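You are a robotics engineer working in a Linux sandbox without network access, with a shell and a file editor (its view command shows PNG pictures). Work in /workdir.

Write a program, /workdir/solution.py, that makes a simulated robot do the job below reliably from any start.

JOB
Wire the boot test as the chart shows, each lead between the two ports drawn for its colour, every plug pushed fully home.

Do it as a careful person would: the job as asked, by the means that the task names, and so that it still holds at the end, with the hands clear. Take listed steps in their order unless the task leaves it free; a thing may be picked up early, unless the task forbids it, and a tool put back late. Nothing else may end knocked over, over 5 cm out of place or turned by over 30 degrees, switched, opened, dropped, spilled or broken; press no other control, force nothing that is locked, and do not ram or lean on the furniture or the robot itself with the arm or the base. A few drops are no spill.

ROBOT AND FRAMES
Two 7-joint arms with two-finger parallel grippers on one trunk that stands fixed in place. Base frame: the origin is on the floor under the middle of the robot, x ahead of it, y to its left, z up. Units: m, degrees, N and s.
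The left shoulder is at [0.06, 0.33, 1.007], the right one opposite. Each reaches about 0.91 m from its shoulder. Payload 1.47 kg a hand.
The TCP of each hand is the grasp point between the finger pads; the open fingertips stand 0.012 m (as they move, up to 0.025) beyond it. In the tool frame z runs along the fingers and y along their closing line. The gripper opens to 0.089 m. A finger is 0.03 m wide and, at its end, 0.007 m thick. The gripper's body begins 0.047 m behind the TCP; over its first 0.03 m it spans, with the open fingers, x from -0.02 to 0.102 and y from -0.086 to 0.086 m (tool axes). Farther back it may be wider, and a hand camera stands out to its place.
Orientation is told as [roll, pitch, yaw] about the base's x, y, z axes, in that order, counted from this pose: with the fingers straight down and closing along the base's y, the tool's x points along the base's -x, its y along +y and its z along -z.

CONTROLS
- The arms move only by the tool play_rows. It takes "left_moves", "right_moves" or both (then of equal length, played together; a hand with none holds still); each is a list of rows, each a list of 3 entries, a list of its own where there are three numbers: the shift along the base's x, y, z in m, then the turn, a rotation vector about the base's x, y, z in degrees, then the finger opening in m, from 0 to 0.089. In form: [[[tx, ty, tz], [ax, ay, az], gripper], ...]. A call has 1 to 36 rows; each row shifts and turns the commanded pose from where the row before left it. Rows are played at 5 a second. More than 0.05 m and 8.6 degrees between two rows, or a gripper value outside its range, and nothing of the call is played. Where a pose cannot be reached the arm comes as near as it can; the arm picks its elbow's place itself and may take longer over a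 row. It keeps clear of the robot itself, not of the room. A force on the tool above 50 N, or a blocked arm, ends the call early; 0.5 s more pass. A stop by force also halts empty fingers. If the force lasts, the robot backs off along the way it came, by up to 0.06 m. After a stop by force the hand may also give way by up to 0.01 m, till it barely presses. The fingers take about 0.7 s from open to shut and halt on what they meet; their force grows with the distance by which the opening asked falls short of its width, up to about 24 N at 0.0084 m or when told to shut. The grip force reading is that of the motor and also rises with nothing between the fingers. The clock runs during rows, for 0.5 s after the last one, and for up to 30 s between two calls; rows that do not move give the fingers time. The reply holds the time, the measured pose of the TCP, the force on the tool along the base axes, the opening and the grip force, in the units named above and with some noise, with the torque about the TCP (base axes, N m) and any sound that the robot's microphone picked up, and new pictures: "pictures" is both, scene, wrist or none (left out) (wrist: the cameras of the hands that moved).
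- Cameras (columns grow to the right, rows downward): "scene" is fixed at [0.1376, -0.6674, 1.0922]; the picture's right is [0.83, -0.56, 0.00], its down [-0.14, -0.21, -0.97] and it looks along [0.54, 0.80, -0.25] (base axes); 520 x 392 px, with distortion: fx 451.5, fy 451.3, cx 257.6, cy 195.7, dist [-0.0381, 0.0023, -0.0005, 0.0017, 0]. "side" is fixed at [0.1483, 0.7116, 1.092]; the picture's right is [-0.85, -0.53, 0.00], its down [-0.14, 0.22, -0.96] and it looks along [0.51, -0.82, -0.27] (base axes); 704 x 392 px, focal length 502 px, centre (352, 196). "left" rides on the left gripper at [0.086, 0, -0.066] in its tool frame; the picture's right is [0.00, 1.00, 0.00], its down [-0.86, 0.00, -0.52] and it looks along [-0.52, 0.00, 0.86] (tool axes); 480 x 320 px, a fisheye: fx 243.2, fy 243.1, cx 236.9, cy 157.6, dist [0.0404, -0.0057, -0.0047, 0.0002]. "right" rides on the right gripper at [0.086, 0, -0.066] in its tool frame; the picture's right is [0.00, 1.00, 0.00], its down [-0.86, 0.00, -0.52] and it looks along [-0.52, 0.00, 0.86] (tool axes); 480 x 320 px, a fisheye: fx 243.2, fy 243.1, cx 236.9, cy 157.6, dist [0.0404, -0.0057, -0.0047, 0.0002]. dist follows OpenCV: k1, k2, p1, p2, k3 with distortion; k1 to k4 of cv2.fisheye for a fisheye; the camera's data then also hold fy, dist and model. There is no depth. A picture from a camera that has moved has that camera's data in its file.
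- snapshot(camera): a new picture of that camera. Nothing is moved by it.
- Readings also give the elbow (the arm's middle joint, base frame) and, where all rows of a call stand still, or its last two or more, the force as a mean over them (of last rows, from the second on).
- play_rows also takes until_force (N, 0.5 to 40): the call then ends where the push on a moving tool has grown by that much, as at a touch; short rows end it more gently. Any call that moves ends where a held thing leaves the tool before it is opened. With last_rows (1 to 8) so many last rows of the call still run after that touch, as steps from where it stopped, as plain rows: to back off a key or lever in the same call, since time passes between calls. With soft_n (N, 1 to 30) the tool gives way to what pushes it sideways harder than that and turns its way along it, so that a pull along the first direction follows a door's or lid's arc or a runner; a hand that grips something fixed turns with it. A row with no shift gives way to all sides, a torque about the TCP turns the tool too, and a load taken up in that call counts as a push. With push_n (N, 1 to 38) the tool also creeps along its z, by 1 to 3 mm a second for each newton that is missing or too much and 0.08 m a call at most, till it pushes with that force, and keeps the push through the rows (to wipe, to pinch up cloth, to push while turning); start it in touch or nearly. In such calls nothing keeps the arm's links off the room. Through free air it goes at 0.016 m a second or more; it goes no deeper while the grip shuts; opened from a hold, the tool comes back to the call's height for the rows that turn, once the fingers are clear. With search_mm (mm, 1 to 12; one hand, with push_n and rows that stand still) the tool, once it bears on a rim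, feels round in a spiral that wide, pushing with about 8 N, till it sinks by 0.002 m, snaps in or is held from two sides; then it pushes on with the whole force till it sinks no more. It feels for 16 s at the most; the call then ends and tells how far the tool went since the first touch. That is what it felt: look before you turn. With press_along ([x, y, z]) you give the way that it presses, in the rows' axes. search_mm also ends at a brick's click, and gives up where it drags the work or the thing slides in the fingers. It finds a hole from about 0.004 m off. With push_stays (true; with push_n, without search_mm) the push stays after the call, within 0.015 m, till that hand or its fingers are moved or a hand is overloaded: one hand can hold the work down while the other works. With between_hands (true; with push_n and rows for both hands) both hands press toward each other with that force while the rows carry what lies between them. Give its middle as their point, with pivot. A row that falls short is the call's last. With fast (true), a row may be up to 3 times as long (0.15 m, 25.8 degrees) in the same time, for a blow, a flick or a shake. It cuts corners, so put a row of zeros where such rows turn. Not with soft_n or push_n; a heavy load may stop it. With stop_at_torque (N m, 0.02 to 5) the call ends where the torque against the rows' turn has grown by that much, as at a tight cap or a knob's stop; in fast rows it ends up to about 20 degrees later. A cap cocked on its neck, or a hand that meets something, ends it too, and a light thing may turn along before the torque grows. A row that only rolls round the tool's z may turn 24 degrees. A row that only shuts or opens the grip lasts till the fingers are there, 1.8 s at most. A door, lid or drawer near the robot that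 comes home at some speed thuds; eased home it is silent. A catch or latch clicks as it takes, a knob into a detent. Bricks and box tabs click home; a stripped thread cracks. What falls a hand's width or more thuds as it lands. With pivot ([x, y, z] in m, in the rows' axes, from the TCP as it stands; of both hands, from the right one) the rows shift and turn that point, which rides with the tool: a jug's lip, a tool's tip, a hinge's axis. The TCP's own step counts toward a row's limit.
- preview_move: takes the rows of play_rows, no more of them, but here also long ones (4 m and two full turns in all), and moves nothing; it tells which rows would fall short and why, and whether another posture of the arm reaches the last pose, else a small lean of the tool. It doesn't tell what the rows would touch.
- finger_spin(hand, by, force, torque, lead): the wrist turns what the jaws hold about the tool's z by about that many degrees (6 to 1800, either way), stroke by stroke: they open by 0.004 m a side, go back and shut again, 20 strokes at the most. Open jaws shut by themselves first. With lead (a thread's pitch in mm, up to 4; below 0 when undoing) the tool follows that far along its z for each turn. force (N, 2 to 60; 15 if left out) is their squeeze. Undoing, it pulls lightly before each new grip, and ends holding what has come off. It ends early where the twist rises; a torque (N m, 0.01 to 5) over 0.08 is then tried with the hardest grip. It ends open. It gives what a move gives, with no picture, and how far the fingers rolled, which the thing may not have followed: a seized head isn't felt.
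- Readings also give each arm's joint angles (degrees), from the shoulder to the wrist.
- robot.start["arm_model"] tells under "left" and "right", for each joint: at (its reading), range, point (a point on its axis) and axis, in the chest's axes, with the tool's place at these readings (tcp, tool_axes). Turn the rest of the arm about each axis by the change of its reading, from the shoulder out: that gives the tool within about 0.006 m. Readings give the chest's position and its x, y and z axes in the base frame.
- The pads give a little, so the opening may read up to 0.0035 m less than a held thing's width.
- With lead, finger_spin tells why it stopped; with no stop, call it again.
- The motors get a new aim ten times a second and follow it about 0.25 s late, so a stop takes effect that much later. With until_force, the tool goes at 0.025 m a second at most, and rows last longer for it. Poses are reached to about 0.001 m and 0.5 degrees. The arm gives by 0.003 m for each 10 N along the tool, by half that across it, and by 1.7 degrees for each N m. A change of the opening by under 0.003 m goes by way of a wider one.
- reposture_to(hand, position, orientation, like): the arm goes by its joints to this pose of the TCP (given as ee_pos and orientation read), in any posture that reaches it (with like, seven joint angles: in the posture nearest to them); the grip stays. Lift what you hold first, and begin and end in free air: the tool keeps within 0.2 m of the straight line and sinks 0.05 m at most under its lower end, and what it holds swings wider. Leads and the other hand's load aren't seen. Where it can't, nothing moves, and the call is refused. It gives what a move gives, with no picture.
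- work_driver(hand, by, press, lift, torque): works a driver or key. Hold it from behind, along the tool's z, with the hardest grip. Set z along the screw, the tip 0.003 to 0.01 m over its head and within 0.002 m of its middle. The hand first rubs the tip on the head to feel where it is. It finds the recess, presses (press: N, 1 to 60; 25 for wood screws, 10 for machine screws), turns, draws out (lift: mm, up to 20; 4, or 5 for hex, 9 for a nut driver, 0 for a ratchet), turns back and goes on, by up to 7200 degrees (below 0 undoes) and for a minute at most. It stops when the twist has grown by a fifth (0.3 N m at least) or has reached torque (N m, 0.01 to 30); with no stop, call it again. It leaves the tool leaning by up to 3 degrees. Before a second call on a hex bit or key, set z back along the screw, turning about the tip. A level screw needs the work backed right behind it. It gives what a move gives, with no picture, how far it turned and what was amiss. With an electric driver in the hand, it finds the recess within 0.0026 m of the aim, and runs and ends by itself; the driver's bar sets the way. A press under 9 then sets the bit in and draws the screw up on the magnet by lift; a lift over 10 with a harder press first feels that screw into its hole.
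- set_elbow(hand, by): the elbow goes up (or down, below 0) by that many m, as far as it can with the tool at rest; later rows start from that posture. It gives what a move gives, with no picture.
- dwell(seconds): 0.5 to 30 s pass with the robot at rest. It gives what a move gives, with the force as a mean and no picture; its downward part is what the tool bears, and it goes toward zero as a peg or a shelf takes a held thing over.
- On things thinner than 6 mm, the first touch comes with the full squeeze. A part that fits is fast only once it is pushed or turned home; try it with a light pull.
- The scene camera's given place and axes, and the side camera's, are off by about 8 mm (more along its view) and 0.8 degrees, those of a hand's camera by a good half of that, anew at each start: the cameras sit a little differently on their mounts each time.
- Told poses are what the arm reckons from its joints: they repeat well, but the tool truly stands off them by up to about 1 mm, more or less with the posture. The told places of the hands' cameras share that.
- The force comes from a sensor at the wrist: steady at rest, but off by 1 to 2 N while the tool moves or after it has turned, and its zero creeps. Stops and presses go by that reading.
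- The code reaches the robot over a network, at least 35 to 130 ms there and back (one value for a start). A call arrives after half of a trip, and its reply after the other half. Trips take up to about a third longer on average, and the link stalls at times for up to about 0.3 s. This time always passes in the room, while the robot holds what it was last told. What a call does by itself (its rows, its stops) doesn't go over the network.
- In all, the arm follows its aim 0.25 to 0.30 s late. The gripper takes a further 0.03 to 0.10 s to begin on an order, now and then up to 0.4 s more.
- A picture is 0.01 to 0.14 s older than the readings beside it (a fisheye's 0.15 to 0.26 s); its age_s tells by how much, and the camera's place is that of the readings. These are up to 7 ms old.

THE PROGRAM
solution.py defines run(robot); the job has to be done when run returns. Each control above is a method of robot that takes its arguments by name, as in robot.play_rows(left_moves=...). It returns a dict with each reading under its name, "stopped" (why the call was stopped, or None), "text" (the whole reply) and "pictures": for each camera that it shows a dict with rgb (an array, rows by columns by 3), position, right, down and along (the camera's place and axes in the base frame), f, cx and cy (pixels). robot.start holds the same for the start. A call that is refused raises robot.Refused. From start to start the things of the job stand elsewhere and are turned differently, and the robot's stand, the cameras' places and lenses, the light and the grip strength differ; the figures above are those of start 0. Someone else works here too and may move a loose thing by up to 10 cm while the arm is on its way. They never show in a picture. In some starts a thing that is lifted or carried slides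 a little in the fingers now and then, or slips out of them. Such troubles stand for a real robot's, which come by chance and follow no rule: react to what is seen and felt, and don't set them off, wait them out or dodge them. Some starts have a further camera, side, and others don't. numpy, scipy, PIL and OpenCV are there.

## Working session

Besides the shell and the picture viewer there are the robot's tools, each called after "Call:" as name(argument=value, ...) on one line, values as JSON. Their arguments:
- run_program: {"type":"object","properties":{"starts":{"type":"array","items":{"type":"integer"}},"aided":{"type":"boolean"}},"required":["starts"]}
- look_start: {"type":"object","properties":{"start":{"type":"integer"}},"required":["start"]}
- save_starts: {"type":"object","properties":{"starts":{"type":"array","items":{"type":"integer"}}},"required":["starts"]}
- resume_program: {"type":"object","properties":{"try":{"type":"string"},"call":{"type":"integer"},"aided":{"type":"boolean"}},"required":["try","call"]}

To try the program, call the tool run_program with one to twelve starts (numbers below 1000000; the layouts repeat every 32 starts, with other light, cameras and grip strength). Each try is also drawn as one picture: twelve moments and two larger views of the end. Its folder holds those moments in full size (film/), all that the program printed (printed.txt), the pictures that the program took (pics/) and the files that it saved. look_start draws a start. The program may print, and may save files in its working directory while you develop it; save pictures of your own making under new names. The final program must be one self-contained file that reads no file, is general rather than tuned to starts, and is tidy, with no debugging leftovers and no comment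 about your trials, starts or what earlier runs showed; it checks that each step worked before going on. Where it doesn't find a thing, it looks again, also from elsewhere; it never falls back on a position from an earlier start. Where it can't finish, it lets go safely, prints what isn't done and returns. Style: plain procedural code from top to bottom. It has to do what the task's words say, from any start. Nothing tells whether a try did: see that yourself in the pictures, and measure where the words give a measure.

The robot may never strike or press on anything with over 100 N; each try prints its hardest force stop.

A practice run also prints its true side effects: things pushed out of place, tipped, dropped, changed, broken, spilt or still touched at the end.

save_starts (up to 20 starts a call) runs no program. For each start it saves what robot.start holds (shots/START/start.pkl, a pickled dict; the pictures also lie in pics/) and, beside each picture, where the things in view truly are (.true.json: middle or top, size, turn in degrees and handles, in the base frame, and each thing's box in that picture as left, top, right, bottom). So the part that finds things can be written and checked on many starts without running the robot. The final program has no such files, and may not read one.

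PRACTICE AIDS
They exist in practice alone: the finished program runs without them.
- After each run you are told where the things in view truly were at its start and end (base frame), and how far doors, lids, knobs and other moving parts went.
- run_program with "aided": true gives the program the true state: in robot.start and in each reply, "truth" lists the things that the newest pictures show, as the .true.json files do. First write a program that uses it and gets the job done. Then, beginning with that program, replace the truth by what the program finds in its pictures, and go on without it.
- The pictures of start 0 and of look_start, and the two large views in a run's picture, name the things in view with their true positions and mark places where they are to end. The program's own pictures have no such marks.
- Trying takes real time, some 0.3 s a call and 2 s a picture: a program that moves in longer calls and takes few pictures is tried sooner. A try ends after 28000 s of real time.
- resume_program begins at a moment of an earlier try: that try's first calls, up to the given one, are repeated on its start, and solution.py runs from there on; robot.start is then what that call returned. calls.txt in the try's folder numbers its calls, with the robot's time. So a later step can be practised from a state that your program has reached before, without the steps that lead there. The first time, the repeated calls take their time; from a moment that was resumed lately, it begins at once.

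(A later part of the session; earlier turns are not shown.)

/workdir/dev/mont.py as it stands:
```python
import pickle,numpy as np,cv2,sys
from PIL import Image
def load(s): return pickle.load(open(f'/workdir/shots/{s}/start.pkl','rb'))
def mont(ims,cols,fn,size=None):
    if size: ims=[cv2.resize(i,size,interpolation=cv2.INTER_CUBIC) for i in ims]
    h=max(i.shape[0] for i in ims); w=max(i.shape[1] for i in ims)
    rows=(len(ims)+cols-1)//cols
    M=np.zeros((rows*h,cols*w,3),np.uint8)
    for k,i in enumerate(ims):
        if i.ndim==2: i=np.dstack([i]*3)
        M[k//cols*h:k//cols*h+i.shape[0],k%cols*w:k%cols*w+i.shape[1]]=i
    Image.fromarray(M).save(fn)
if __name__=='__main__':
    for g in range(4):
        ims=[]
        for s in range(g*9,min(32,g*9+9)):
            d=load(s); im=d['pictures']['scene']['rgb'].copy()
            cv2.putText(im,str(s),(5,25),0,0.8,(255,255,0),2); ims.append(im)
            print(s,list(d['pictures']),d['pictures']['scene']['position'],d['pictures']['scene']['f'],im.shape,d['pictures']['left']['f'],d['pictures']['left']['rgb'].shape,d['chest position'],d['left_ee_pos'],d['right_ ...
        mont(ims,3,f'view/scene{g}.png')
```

```bash
cd /workdir; ls runs/003_start0 runs/003_start0/pics; cat runs/003_start0/calls.txt | cut -c1-200 | head -5; python3 - <<'E'
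import sys; sys.path.insert(0,'dev')
from mont import *
L=pickle.load(open('runs/003_start0/log.pkl','rb'))
ims=[]
for i,r in enumerate(L):
    h='left' if i<7 else 'right'
    ims.append(r['pictures'][h]['rgb'][::-1,::-1])
mont([ims[i] for i in (0,1,2,8,9,10)],2,'view/a.png',(960,640))
mont([ims[i] for i in (3,5,6,11,12,13)],2,'view/b.png',(960,640))
print(L[10]['truth']); print(L[10].keys())
E
```

```text
runs/003_start0:
calls.txt
film
film.png
log.pkl
pics
printed.txt
solution.py

runs/003_start0/pics:
000_left.json
000_left.png
000_right.json
000_right.png
000_scene.json
000_scene.png
000_side.json
000_side.png
001_left.json
001_left.png
002_left.json
002_left.png
002_scene.json
002_scene.png
003_left.json
003_left.png
004_left.json
004_left.png
004_scene.json
004_scene.png
005_left.json
005_left.png
006_left.json
006_left.png
006_scene.json
006_scene.png
007_left.json
007_left.png
008_right.json
008_right.png
010_right.json
010_right.png
011_right.json
011_right.png
012_right.json
012_right.png
012_scene.json
012_scene.png
013_right.json
013_right.png
013_scene.json
013_scene.png
014_right.json
014_right.png
015_right.json
015_right.png
015_scene.json
015_scene.png
1 2.0 s play_rows
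2 3.7 s play_rows
3 5.5 s play_rows
4 8.9 s play_rows
5 12.3 s play_rows
[{'name': 'red lead', 'centre': [0.643, 0.083, 0.742], 'corners': [[0.649, -0.052, 0.746], [0.638, 0.218, 0.746], [0.638, 0.218, 0.746], [0.649, -0.052, 0.746]], 'top_z': 0.746}, {'name': 'red plug', 'centre': [0.637, 0.249, 0.746], 'size': [0.014, 0.012, 0.046], 'yaw': 2.0, 'tilt': 90, 'foot_top_z': [0.74, 0.752]}, {'name': 'red plug', 'centre': [0.65, -0.083, 0.746], 'size': [0.014, 0.012, 0.046], 'yaw': -178.0, 'tilt': 90, 'foot_top_z': [0.74, 0.752]}, {'name': 'yellow lead', 'centre': [0.637, -0.08, 0.742], 'corners': [[0.657, -0.213, 0.746], [0.617, 0.054, 0.746], [0.617, 0.054, 0.746], [0.657, -0.213, 0.746]], 'top_z': 0.746}, {'name': 'yellow plug', 'centre': [0.612, 0.084, 0.746], 'size': [0.014, 0.012, 0.046], 'yaw': 9.0, 'tilt': 90, 'foot_top_z': [0.74, 0.752]}, {'name': 'yellow plug', 'centre': [0.661, -0.244, 0.746], 'size': [0.014, 0.012, 0.046], 'yaw': -171.0, 'tilt': 90, 'foot_top_z': [0.74, 0.752]}, {'name': 'white lead', 'centre': [0.595, 0.028, 0.742], 'corners': [[0.605, 0.163, 0.744], [0.605, 0.163, 0.744], [0.584, -0.107, 0.744], [0.584, -0.107, 0.744]], 'top_z': 0.744}, {'name': 'white plug', 'centre': [0.607, 0.19, 0.744], 'size': [0.017, 0.009, 0.039], 'yaw': -5.0, 'tilt': 90, 'foot_top_z': [0.74, 0.749]}, {'name': 'white plug', 'centre': [0.582, -0.134, 0.744], 'size': [0.017, 0.009, 0.039], 'yaw': 175.0, 'tilt': 90, 'foot_top_z': [0.74, 0.749]}, {'name': 'black lead', 'centre': [0.494, 0.036, 0.742], 'corners': [[0.497, -0.179, 0.746], [0.492, 0.251, 0.746], [0.492, 0.251, 0.746], [0.497, -0.179, 0.746]], 'top_z': 0.746}, {'name': 'black plug', 'centre': [0.491, 0.282, 0.746], 'size': [0.014, 0.012, 0.046], 'yaw': 1.0, 'tilt': 90, 'foot_top_z': [0.74, 0.752]}, {'name': 'black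 plug', 'centre': [0.497, -0.21, 0.746], 'size': [0.014, 0.012, 0.046], 'yaw': -179.0, 'tilt': 90, 'foot_top_z': [0.74, 0.752]}, {'name': 'boot logger', 'centre': [0.758, -0.184, 0.788], 'size': [0.092, 0.13, 0.096], 'yaw': -93.0, 'tilt': 0, 'foot_top_z': [0.74, 0.836]}, {'name': 'address label', 'centre': [0.73, -0.335, 0.815], 'size': [0.052, 0.074, 0.0], 'yaw': -90.0, 'tilt': 0, 'foot_top_z': [0.815, 0.816]}, {'name': 'board tester', 'centre': [0.765, -0.041, 0.782], 'size': [0.164, 0.13, 0.085], 'yaw': -90.0, 'tilt': 0, 'foot_top_z': [0.74, 0.825]}, {'name': 'label feeder', 'centre': [0.776, -0.335, 0.777], 'size': [0.12, 0.118, 0.075], 'yaw': -90.0, 'tilt': 0, 'foot_top_z': [0.74, 0.815]}]
dict_keys(['stopped', 'text', 'time', 'left_ee_pos', 'left_orientation', 'left_wrist_force', 'left_mean force', 'left_ft_torque', 'left_gripper_width', 'left_finger_force', 'left_joint angles', 'left_elbow', 'right_ee_pos', 'right_orientation', 'right_wrist_force', 'right_mean force', 'right_ft_torque', 'right_gripper_width', 'right_finger_force', 'right_joint angles', 'right_elbow', "right joints allow a turn about the tool's z of", 'chest position', 'chest axes', 'truth', 'pictures'])
```

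View /workdir/view/a.png

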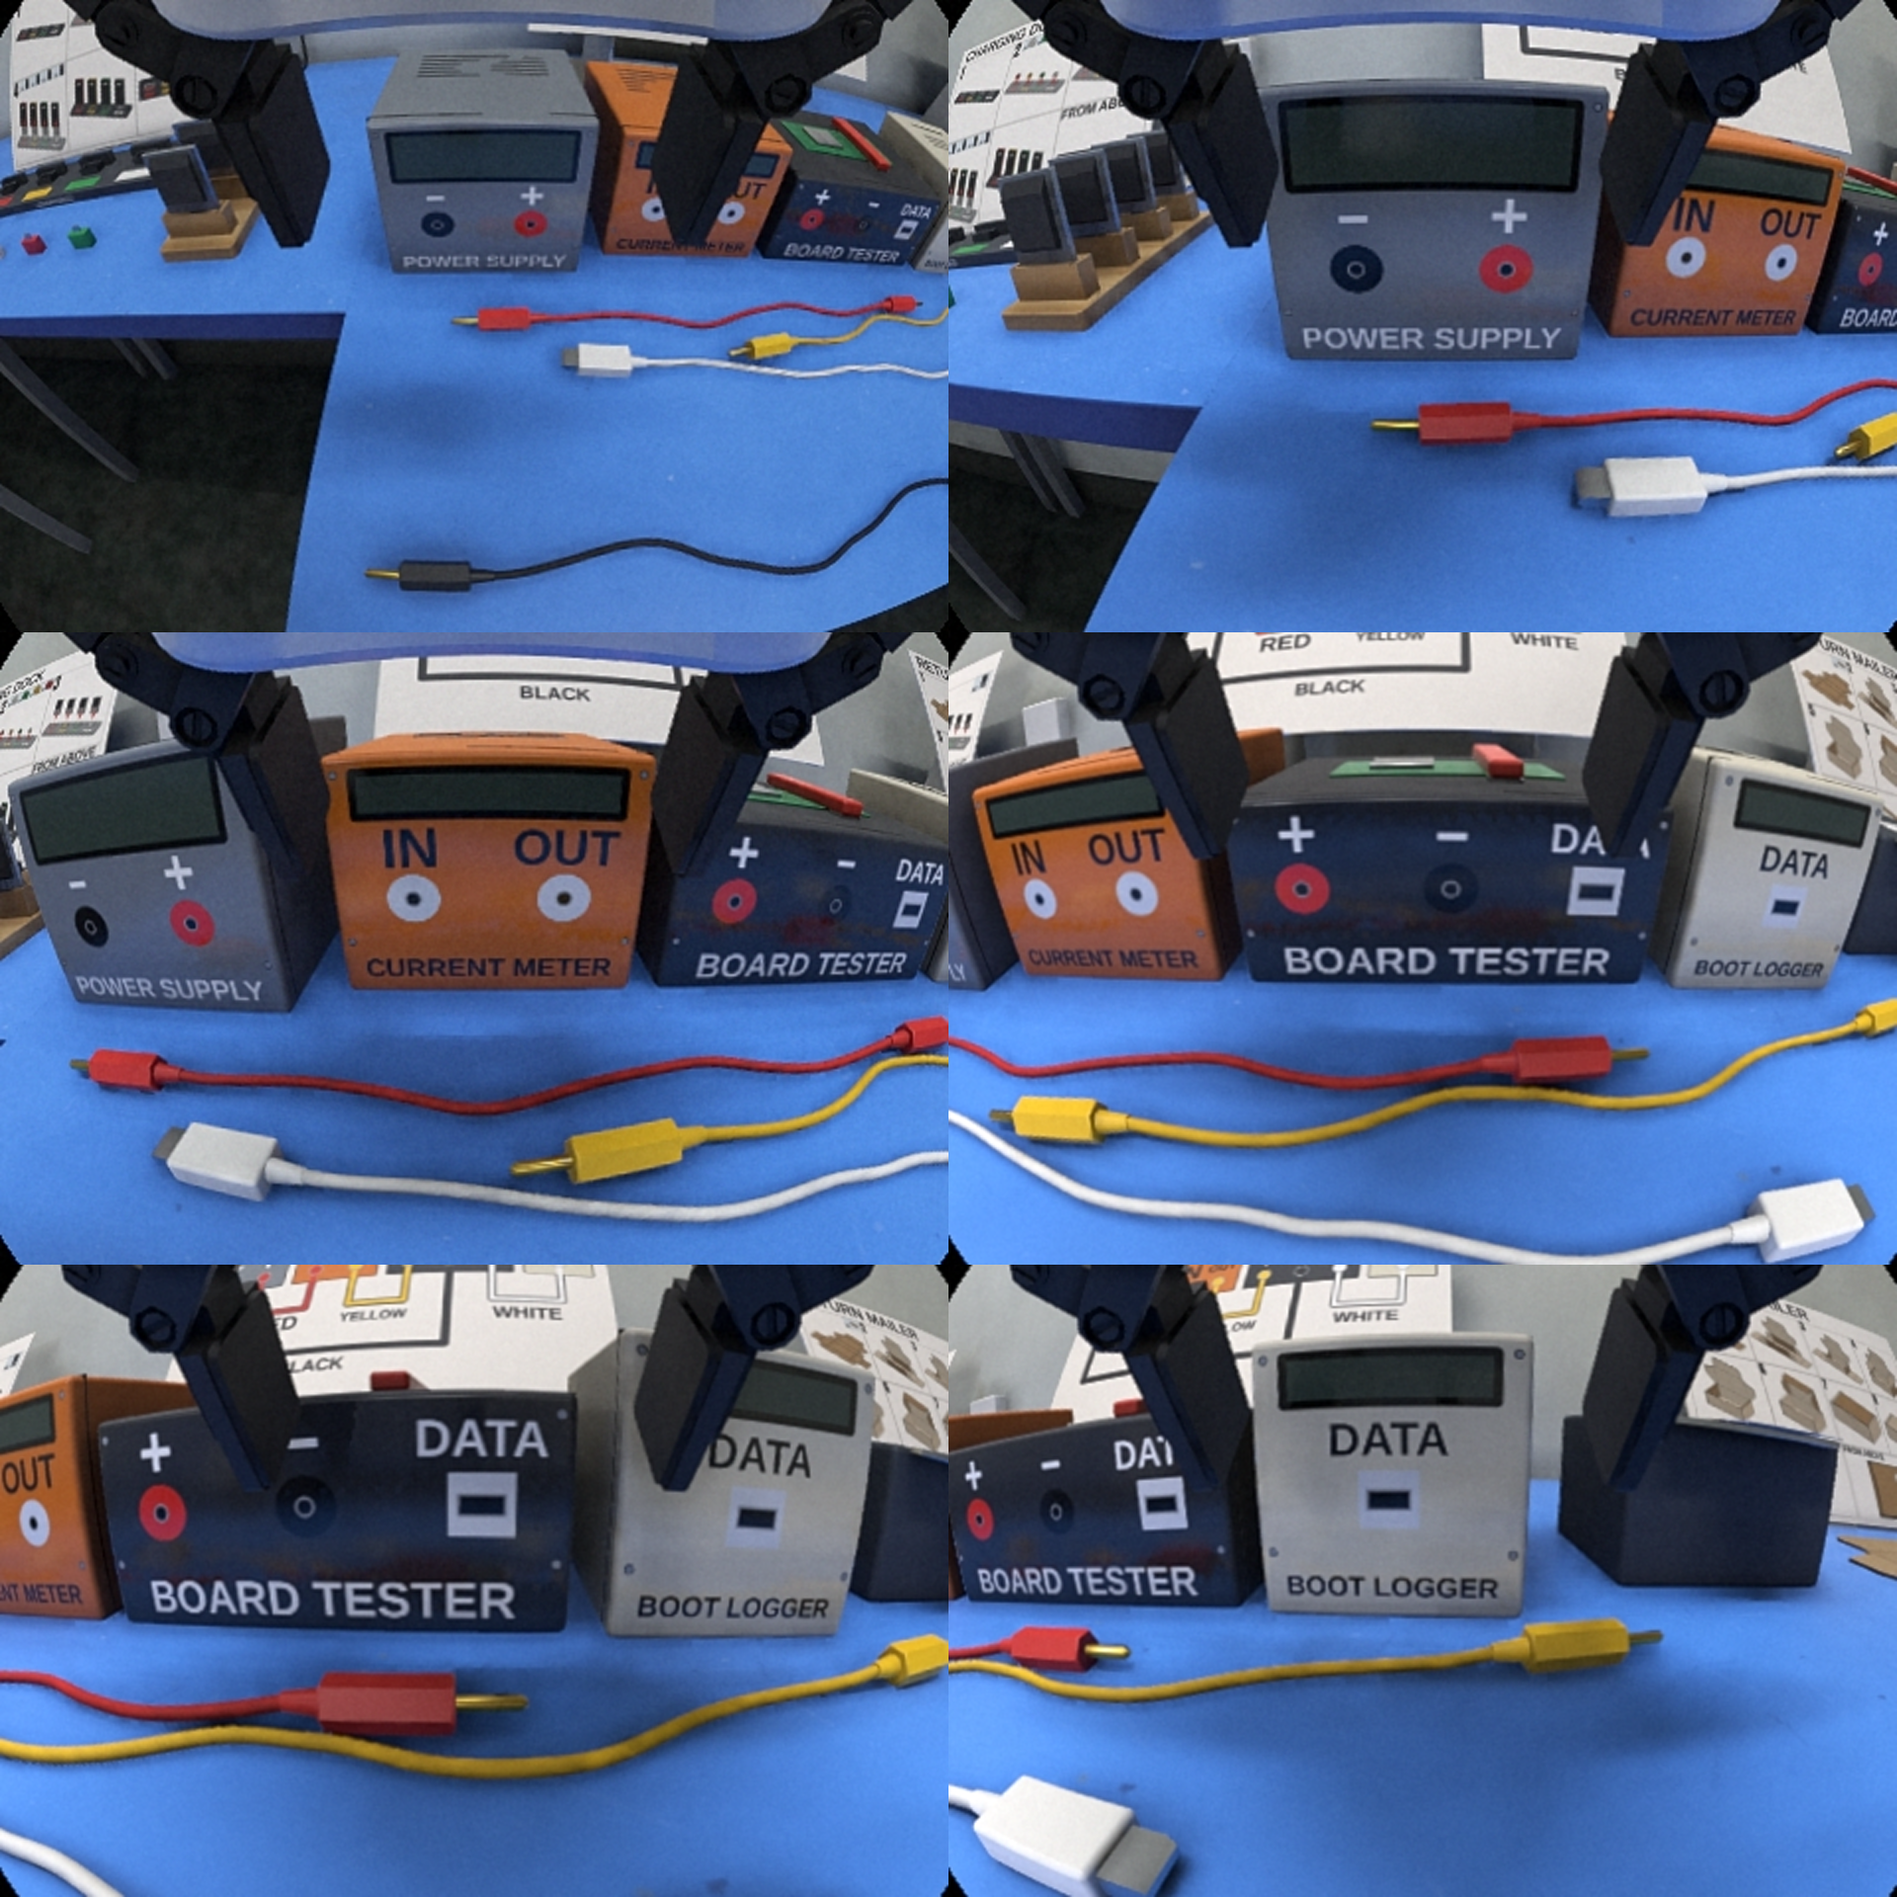

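View /workdir/view/b.png

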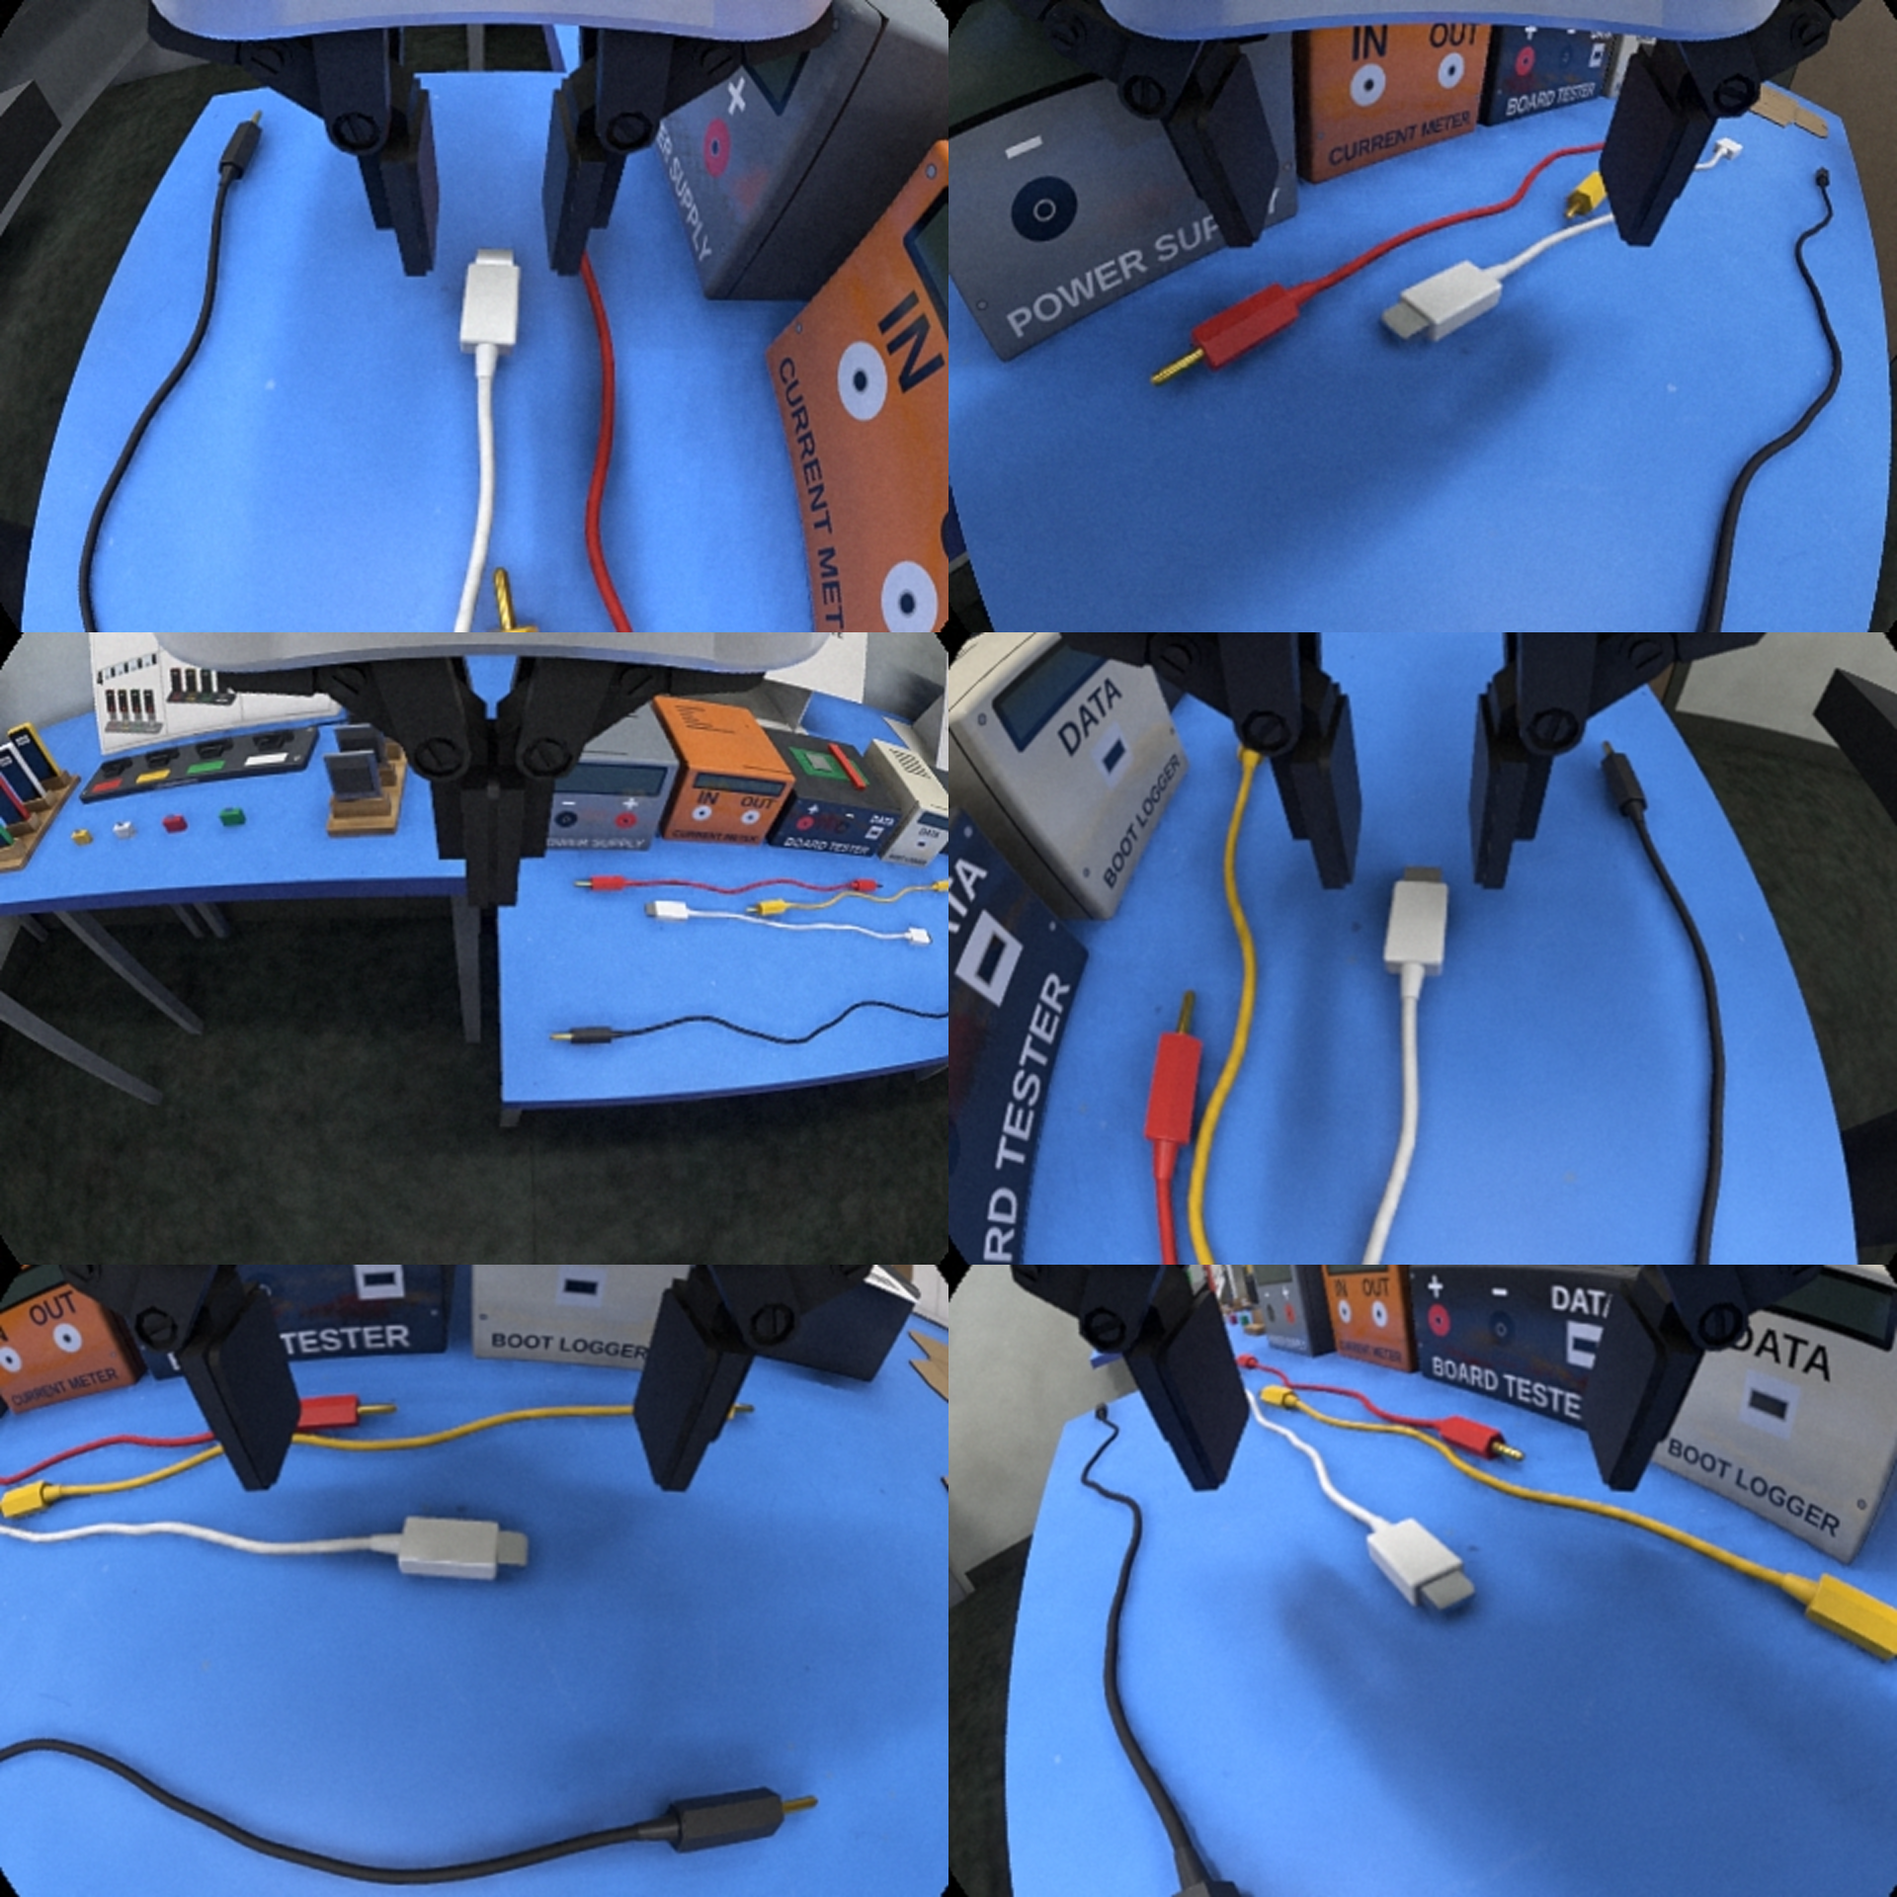

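```bash
cd /workdir; cat > dev/geo.py <<'E'
import numpy as np, cv2, pickle
from scipy.spatial.transform import Rotation as Rot
from scipy.optimize import least_squares
DOWN = np.diag([-1.0, 1.0, -1.0])
def tool(roll=0, pitch=0, yaw=0):
    return Rot.from_euler('xyz', [roll, pitch, yaw], degrees=True).as_matrix() @ DOWN
def campose(pic, fix=np.zeros(6)):
    A=np.array([pic['right'],pic['down'],pic['along']]).T
    return np.array(pic['position'])+A@fix[:3], A@Rot.from_rotvec(fix[3:6]).as_matrix()
def project(pic,P,fix=np.zeros(6)):
    c,A=campose(pic,fix)
    q=(np.asarray(P)-c)@A
    r=np.hypot(q[...,0],q[...,1])+1e-12
    t=np.arctan2(r,q[...,2]); k=pic['dist']; t2=t*t
    s=t*(1+t2*(k[0]+t2*(k[1]+t2*(k[2]+t2*k[3]))))/r
    if len(fix)>6: s=s*(1+fix[6])
    return np.stack([pic['cx']+pic['f']*s*q[...,0],pic['cy']+pic['fy']*s*q[...,1]],-1)
def ray(pic,uv,fix=np.zeros(6)):
    c,A=campose(pic,fix); uv=np.asarray(uv,float)
    x=(uv[...,0]-pic['cx'])/pic['f']; y=(uv[...,1]-pic['cy'])/pic['fy']
    d=np.hypot(x,y)+1e-12; t=d.copy(); k=pic['dist']
    for _ in range(10):
        t2=t*t; t=d/(1+t2*(k[0]+t2*(k[1]+t2*(k[2]+t2*k[3]))))
    return c,np.stack([np.sin(t)*x/d,np.sin(t)*y/d,np.cos(t)],-1)@A.T
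def rect(pic,o,a,b,na,nb,fix=np.zeros(6)):
    j,i=np.meshgrid(np.arange(na),np.arange(nb))
    uv=project(pic,np.array(o)+j[...,None]*np.array(a)+i[...,None]*np.array(b),fix).astype(np.float32)
    return cv2.remap(pic['rgb'],uv[...,0],uv[...,1],cv2.INTER_CUBIC)
E
cat > dev/e1.py <<'E'
import sys; sys.path.insert(0,'dev')
from mont import *; from geo import *
L=pickle.load(open('runs/003_start0/log.pkl','rb'))
pics=[r['pictures']['left' if i<7 else 'right'] for i,r in enumerate(L)]
def px(x,y): return np.array([479-((x%960)+.5)/2+.5,319-((y%640)+.5)/2+.5])
obs=[(0,0,443,227),(0,1,536,227),(0,3,740,215),(0,4,822,222),(0,6,917,233),
(1,0,1372,272),(1,1,1524,272),(1,2,1706,260),(1,3,1802,266),(1,4,1893,273),
(2,0,92,938),(2,1,194,935),(2,2,419,909),(2,3,570,909),(2,4,743,912),(2,5,846,916),(2,6,923,920),
(8,2,1052,910),(8,3,1150,905),(8,4,1317,899),(8,5,1468,899),(8,6,1614,902),(8,7,1805,918),
(9,3,34,1541),(9,4,164,1531),(9,5,308,1524),(9,6,487,1523),(9,7,765,1537),
(10,4,991,1537),(10,5,1069,1530),(10,6,1175,1522),(10,7,1405,1518),
(3,1,723,149),(3,2,871,385),(3,3,918,610),(5,0,1057,211),(5,2,1385,86),(5,3,1468,71),(5,4,1543,63),
(6,0,572,829),(6,1,634,829),(6,2,710,823),(6,3,759,827),(6,4,814,832),(11,7,1127,766),(11,6,1000,970),(12,7,586,1302),(12,3,68,1353),(13,7,1789,1419),(13,4,1456,1336),(13,3,1396,1330),(13,2,1362,1327)]
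P0=np.array([[.682,.282,.785],[.682,.222,.785],[.7,.142,.785],[.7,.082,.785],[.7,.017,.785],[.7,-.041,.785],[.7,-.099,.785],[.693,-.18,.785]])
def res(x):
    P=x[12:].reshape(8,3)
    return np.concatenate([project(pics[i],P[k],x[:6] if i<7 else x[6:12])-px(a,b) for i,k,a,b in obs]+[x[:12]/np.tile([.004]*3+[.008]*3,2)*.3])
s=least_squares(res,np.r_[np.zeros(12),P0.ravel()],x_scale=0.001)
np.set_printoptions(precision=4,suppress=True)
print(s.x[:12].reshape(2,6),s.x[12:].reshape(8,3),np.std(s.fun))
fl,fr=s.x[:6],s.x[6:12]
ims=[]
for i,f,c,yaw in [(1,fl,(.747,.252),0),(2,fl,(.765,.112),0),(9,fr,(.765,-.041),0),(10,fr,(.758,-.184),-3)]:
    n=np.array([np.cos(np.radians(yaw)),np.sin(np.radians(yaw)),0]); u=np.array([n[1],-n[0],0])
    o=np.array([*c,.86])-.065*n-.09*u
    im=rect(pics[i],o,u*.0002,[0,0,-.0002],900,650,f).copy()
    for a in range(0,900,50): cv2.line(im,(a,0),(a,8),(255,255,0)); cv2.putText(im,str(a//5-90),(a-10,22),0,.4,(255,255,0))
    for a in range(0,650,50): cv2.line(im,(0,a),(8,a),(255,255,0)); cv2.putText(im,str(120-a//5),(10,a+4),0,.4,(255,255,0))
    ims.append(im)
mont(ims,2,'view/a.png')
E
python3 dev/e1.py
```

```text
[[ 0.0009  0.0023 -0.0089 -0.0084  0.015   0.0025]
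 [-0.003  -0.0011 -0.0012 -0.0042 -0.0014 -0.0054]] [[ 0.68    0.2793  0.7833]
 [ 0.6819  0.2242  0.7829]
 [ 0.7006  0.1398  0.7824]
 [ 0.7005  0.084   0.7823]
 [ 0.7005  0.0132  0.7823]
 [ 0.7004 -0.0406  0.7824]
 [ 0.7006 -0.0944  0.7822]
 [ 0.6942 -0.1799  0.7816]] 0.4663364308983866
```

View /workdir/view/a.png

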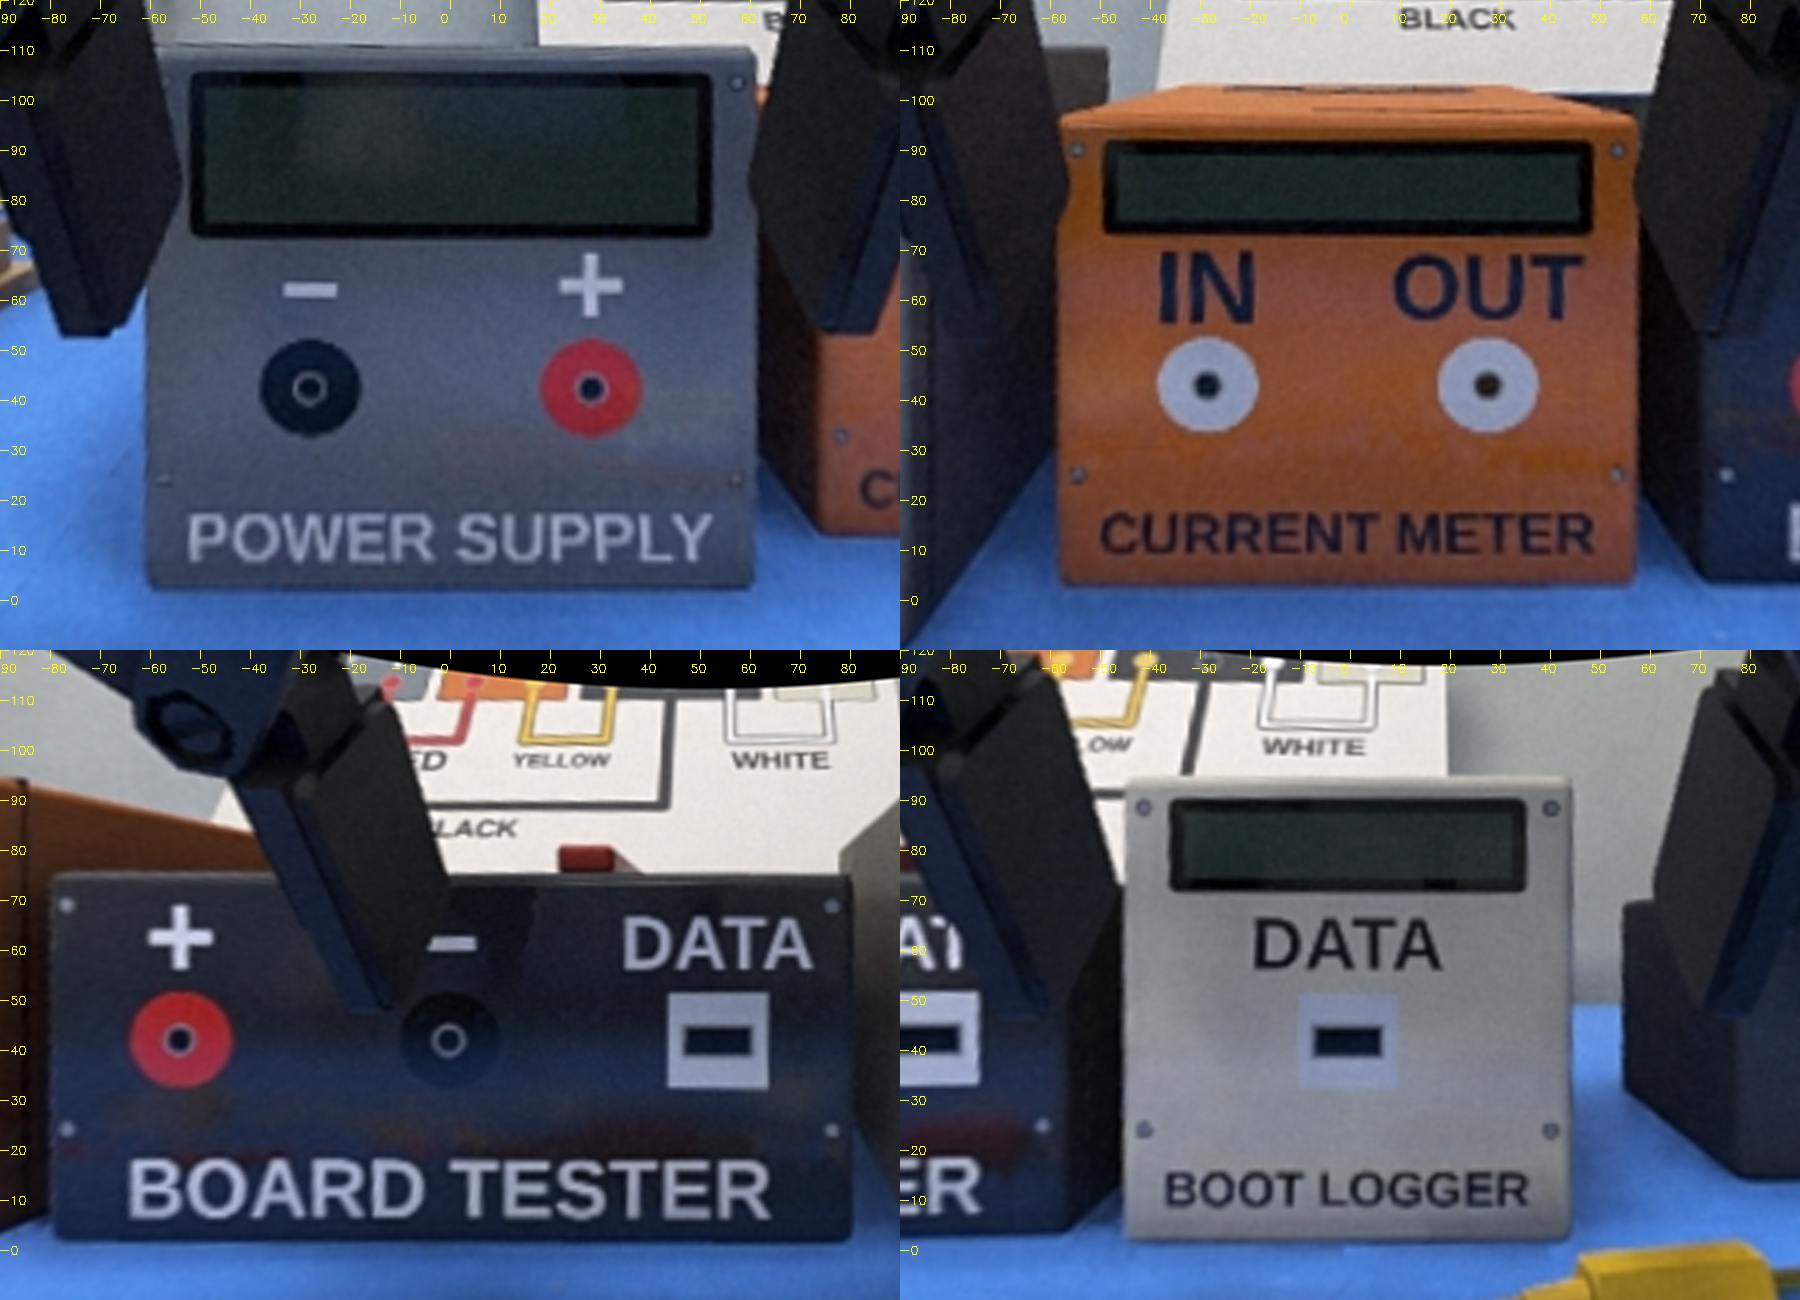

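```bash
cd /workdir; cat > dev/xhead.py <<'E'
import pickle
import numpy as np
from scipy.spatial.transform import Rotation as Rot
DOWN = np.diag([-1.0, 1.0, -1.0])
def tool(roll=0, pitch=0, yaw=0):
    return Rot.from_euler('xyz', [roll, pitch, yaw], degrees=True).as_matrix() @ DOWN
def run(robot):
    st = {'r': robot.start}
    log = []
    cmd = {h: (np.array(robot.start[h + '_ee_pos']), tool(*robot.start[h + '_orientation'])) for h in ('left', 'right')}
    def pose(h):
        r = st['r']
        return np.array(r[h + '_ee_pos']), tool(*r[h + '_orientation'])
    def rep(h, r):
        st['r'] = r
        extra = {k: v for k, v in r.items() if not k.startswith(('left', 'right', 'chest')) and k not in ('text', 'truth', 'pictures') and v is not None}
        print(len(log), h[0], np.round(cmd[h][0], 4), r[h + '_ee_pos'], r[h + '_orientation'], 'F', r.get(h + '_mean force', r[h + '_wrist_force']), 'g', r[h + '_gripper_width'], r[h + '_finger_force'], 'j7', r[h + '_joint angles'][6], extra)
        log.append(r)
        return r
    def go(h, p, R, g, step=0.04, still=2, **kw):
        p0, R0 = cmd[h]
        d = np.array(p) - p0
        rv = Rot.from_matrix(R @ R0.T).as_rotvec(degrees=True)
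        n = int(max(1, np.ceil(np.linalg.norm(d) / step), np.ceil(np.linalg.norm(rv) / 8)))
        rows = [[list(d / n), list(rv / n), g]] * n + [[[0, 0, 0], [0, 0, 0], g]] * still
        r = robot.play_rows(**{h + '_moves': rows}, **kw)
        cmd[h] = (np.array(p, float), R)
        rep(h, r)
        if r['stopped']: cmd[h] = pose(h)
        return r
    def truth(name):
        for t in st['r'].get('truth', []):
            if name in t['name']: print('    ', t['name'], t['centre'], t.get('yaw'), t.get('tilt'))
    try:
        body(robot, go, rep, pose, cmd, truth, log)
    finally:
        pickle.dump(log, open('log.pkl', 'wb'))
E
cat dev/xhead.py - > solution.py <<'E'
def body(robot, go, rep, pose, cmd, truth, log):
    go('left', [0.30, 0.465, 0.98], tool(0, 0, 122), 0.026)
    log.append(robot.snapshot(camera='side'))
    go('left', [0.30, 0.465, 0.98], tool(0, 0, 32), 0.026)
    log.append(robot.snapshot(camera='side'))
    R = tool(0, -5, 91)
    tip_t = None
    tip = np.array([0.4906, 0.305, 0.746])
    a = np.array([np.cos(np.radians(91)), np.sin(np.radians(91)), 0])
    p = tip - a * 0.039 + [0, 0, -0.004] - R[:, 2] * 0.025
    tip_t = R.T @ (tip - p)
    go('left', p + [0, 0, 0.06], R, 0.026, pictures='wrist')
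    go('left', p, R, 0.026, step=0.015, pictures='wrist')
    go('left', p, R, 0.0, pictures='wrist')
    go('left', p + [0, 0, 0.06], R, 0.0, step=0.015, pictures='wrist'); truth('black plug')
    R = tool(0, -5, 0)
    port = np.array([0.682, 0.280, 0.782])
    q = port - R @ tip_t
    go('left', q + [-0.05, 0, 0.02], R, 0.0, pictures='both'); truth('plug')
    go('left', q + [-0.01, 0, 0], R, 0.0, step=0.015, pictures='wrist'); truth('black plug')
    go('right', [0.62, 0.10, 0.83], tool(0, -15, 25), 0.0, pictures='both')
    for d in range(-2, 40, 2):
        r = go('left', q + [d / 1000, 0, 0], R, 0.0, step=0.015, pictures='wrist' if d % 8 == 0 else 'none')
        if d % 8 == 0: truth('black plug'); truth('supply')
        if abs(r['left_mean force'][0]) > 25: break
    log.append(robot.snapshot(camera='right'))
    go('left', cmd['left'][0] - [0.002, 0, 0], R, 0.0)
    go('left', cmd['left'][0], R, 0.03, pictures='wrist'); truth('black plug'); truth('supply')
    go('left', cmd['left'][0] + [-0.02, 0, 0.05], R, 0.03, pictures='both'); truth('black plug'); truth('supply')
    log.append(robot.snapshot(camera='right'))
E
```

```text
(no output)
```

Call:
run_program(starts=[0], aided=true)

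```text
start 0: the program ran to its end; ended at 48 s after 32 calls; force stops 0; side effects: none; picture: runs/004_start0/film.png
truly, at the start (base frame, m): red lead middle [0.643, 0.083, 0.742]; red plug middle [0.637, 0.249, 0.746], turned 2.0 degrees; red plug middle [0.65, -0.083, 0.746], turned -178.0 degrees; yellow lead middle [0.637, -0.08, 0.742]; yellow plug middle [0.612, 0.084, 0.746], turned 9.0 degrees; yellow plug middle [0.661, -0.244, 0.746], turned -171.0 degrees; white lead middle [0.595, 0.028, 0.742]; white plug middle [0.607, 0.19, 0.744], turned -5.0 degrees; white plug middle [0.582, -0.134, 0.744], turned 175.0 degrees; black lead middle [0.494, 0.036, 0.742]; black plug middle [0.491, 0.282, 0.746], turned 1.0 degrees; black plug middle [0.497, -0.21, 0.746], turned -179.0 degrees; power supply middle [0.747, 0.252, 0.795], turned -90.0 degrees; current meter middle [0.765, 0.112, 0.788], turned -90.0 degrees; address label middle [0.73, -0.335, 0.815], turned -90.0 degrees; brown mailer left inner wall middle [0.597, -0.427, 0.741], turned to -0.0 degrees (shut 90.0, open 0.0)
truly, at the end (base frame, m): red lead middle [0.643, 0.083, 0.742]; red plug middle [0.637, 0.249, 0.746], turned 2.0 degrees; red plug middle [0.65, -0.083, 0.746], turned -178.0 degrees; yellow lead middle [0.637, -0.08, 0.742]; yellow plug middle [0.612, 0.084, 0.746], turned 9.0 degrees; yellow plug middle [0.661, -0.244, 0.746], turned -171.0 degrees; white lead middle [0.595, 0.028, 0.742]; white plug middle [0.607, 0.19, 0.744], turned -5.0 degrees; white plug middle [0.582, -0.134, 0.744], turned 175.0 degrees; black lead middle [0.534, 0.113, 0.75]; black plug middle [0.675, 0.28, 0.782], turned -90.0 degrees; black plug middle [0.495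, -0.126, 0.746], turned 179.0 degrees; power supply middle [0.747, 0.252, 0.795], turned -90.0 degrees; current meter middle [0.765, 0.112, 0.788], turned -90.0 degrees; board tester middle [0.765, -0.041, 0.782], turned -90.0 degrees; back rest middle [0.725, 0.475, 0.79], turned -90.0 degrees
truly, parts that move: brown mailer left inner wall turns from 90 (shut) to 0 (open) degrees: -0 at the start, -0 to -0 on the way, -0 at the end
.8, 0.2] F [-3.82, -0.14, 0.84] g 0.0137 24.4 j7 -172.5 {'time': 31.6}
     black plug [0.665, 0.28, 0.782] -90.0 90
     black plug [0.495, -0.13, 0.746] 180.0 90
     power supply [0.747, 0.252, 0.795] -90.0 0
17 l [0.6508 0.28   0.8029] [0.6505, 0.2804, 0.8032] [0.0, -4.9, 0.2] F [-2.92, -0.26, 0.17] g 0.0137 24.1 j7 -172.6 {'time': 32.9}
18 l [0.6528 0.28   0.8029] [0.6516, 0.2802, 0.803] [0.0, -4.8, 0.2] F [-4.1, -0.05, 0.92] g 0.0137 23.7 j7 -172.6 {'time': 34.1}
19 l [0.6548 0.28   0.8029] [0.6527, 0.2803, 0.8031] [0.0, -4.7, 0.2] F [-7.26, 0.17, 2.33] g 0.0137 23.9 j7 -172.6 {'time': 35.3}
20 l [0.6568 0.28   0.8029] [0.6537, 0.2805, 0.8031] [0.0, -4.6, 0.2] F [-9.22, 0.34, 3.21] g 0.0137 23.9 j7 -172.6 {'time': 36.5}
     black plug [0.67, 0.28, 0.782] -90.0 90
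     black plug [0.495, -0.128, 0.746] 179.0 90
     power supply [0.747, 0.252, 0.795] -90.0 0
21 l [0.6588 0.28   0.8029] [0.6561, 0.2803, 0.8033] [0.0, -4.7, 0.2] F [-8.63, -0.14, 2.74] g 0.0137 24.2 j7 -172.7 {'time': 37.7}
22 l [0.6608 0.28   0.8029] [0.658, 0.2805, 0.8032] [0.1, -4.6, 0.2] F [-8.29, 0.49, 2.56] g 0.0137 23.8 j7 -172.6 {'time': 39.0, 'heard': 'snap'}
23 l [0.6628 0.28   0.8029] [0.6583, 0.2805, 0.8033] [0.1, -4.4, 0.2] F [-11.6, 0.72, 4.3] g 0.0137 24.1 j7 -172.6 {'time': 40.2}
24 l [0.6648 0.28   0.8029] [0.6585, 0.2806, 0.8033] [0.1, -4.1, 0.1] F [-17.99, 0.65, 6.79] g 0.0137 23.9 j7 -172.7 {'time': 41.4}
     black plug [0.675, 0.28, 0.782] -90.0 90
     black plug [0.495, -0.126, 0.746] 179.0 90
     power supply [0.747, 0.252, 0.795] -90.0 0
25 l [0.6668 0.28   0.8029] [0.6586, 0.2805, 0.803] [0.1, -3.9, 0.1] F [-21.97, 0.66, 7.89] g 0.0137 23.6 j7 -172.8 {'time': 42.6}
26 l [0.6688 0.28   0.8029] [0.6593, 0.2805, 0.8026] [0.1, -3.5, 0.1] F [-25.47, 0.9, 9.68] g 0.0137 24.5 j7 -172.8 {'time': 43.8}
28 l [0.6668 0.28   0.8029] [0.6592, 0.2804, 0.8024] [0.1, -3.7, 0.2] F [-20.01, 1.23, 6.43] g 0.0137 23.9 j7 -172.6 {'time': 45.1}
29 l [0.6668 0.28   0.8029] [0.6595, 0.2806, 0.8015] [0.1, -3.6, 0.2] F [-0.42, -0.15, -0.14] g 0.0304 0.1 j7 -172.6 {'time': 46.9}
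     black plug [0.675, 0.28, 0.782] -90.0 91
     black plug [0.495, -0.126, 0.746] 179.0 90
     power supply [0.747, 0.252, 0.795] -90.0 0
30 l [0.6468 0.28   0.8529] [0.6468, 0.2797, 0.8537] [0.0, -5.0, 0.2] F [-0.38, -0.1, 0.04] g 0.0304 0.1 j7 -172.6 {'time': 48.4}
     black plug [0.675, 0.28, 0.782] -90.0 91
     black plug [0.495, -0.126, 0.746] 179.0 90
     power supply [0.747, 0.252, 0.795] -90.0 0
```

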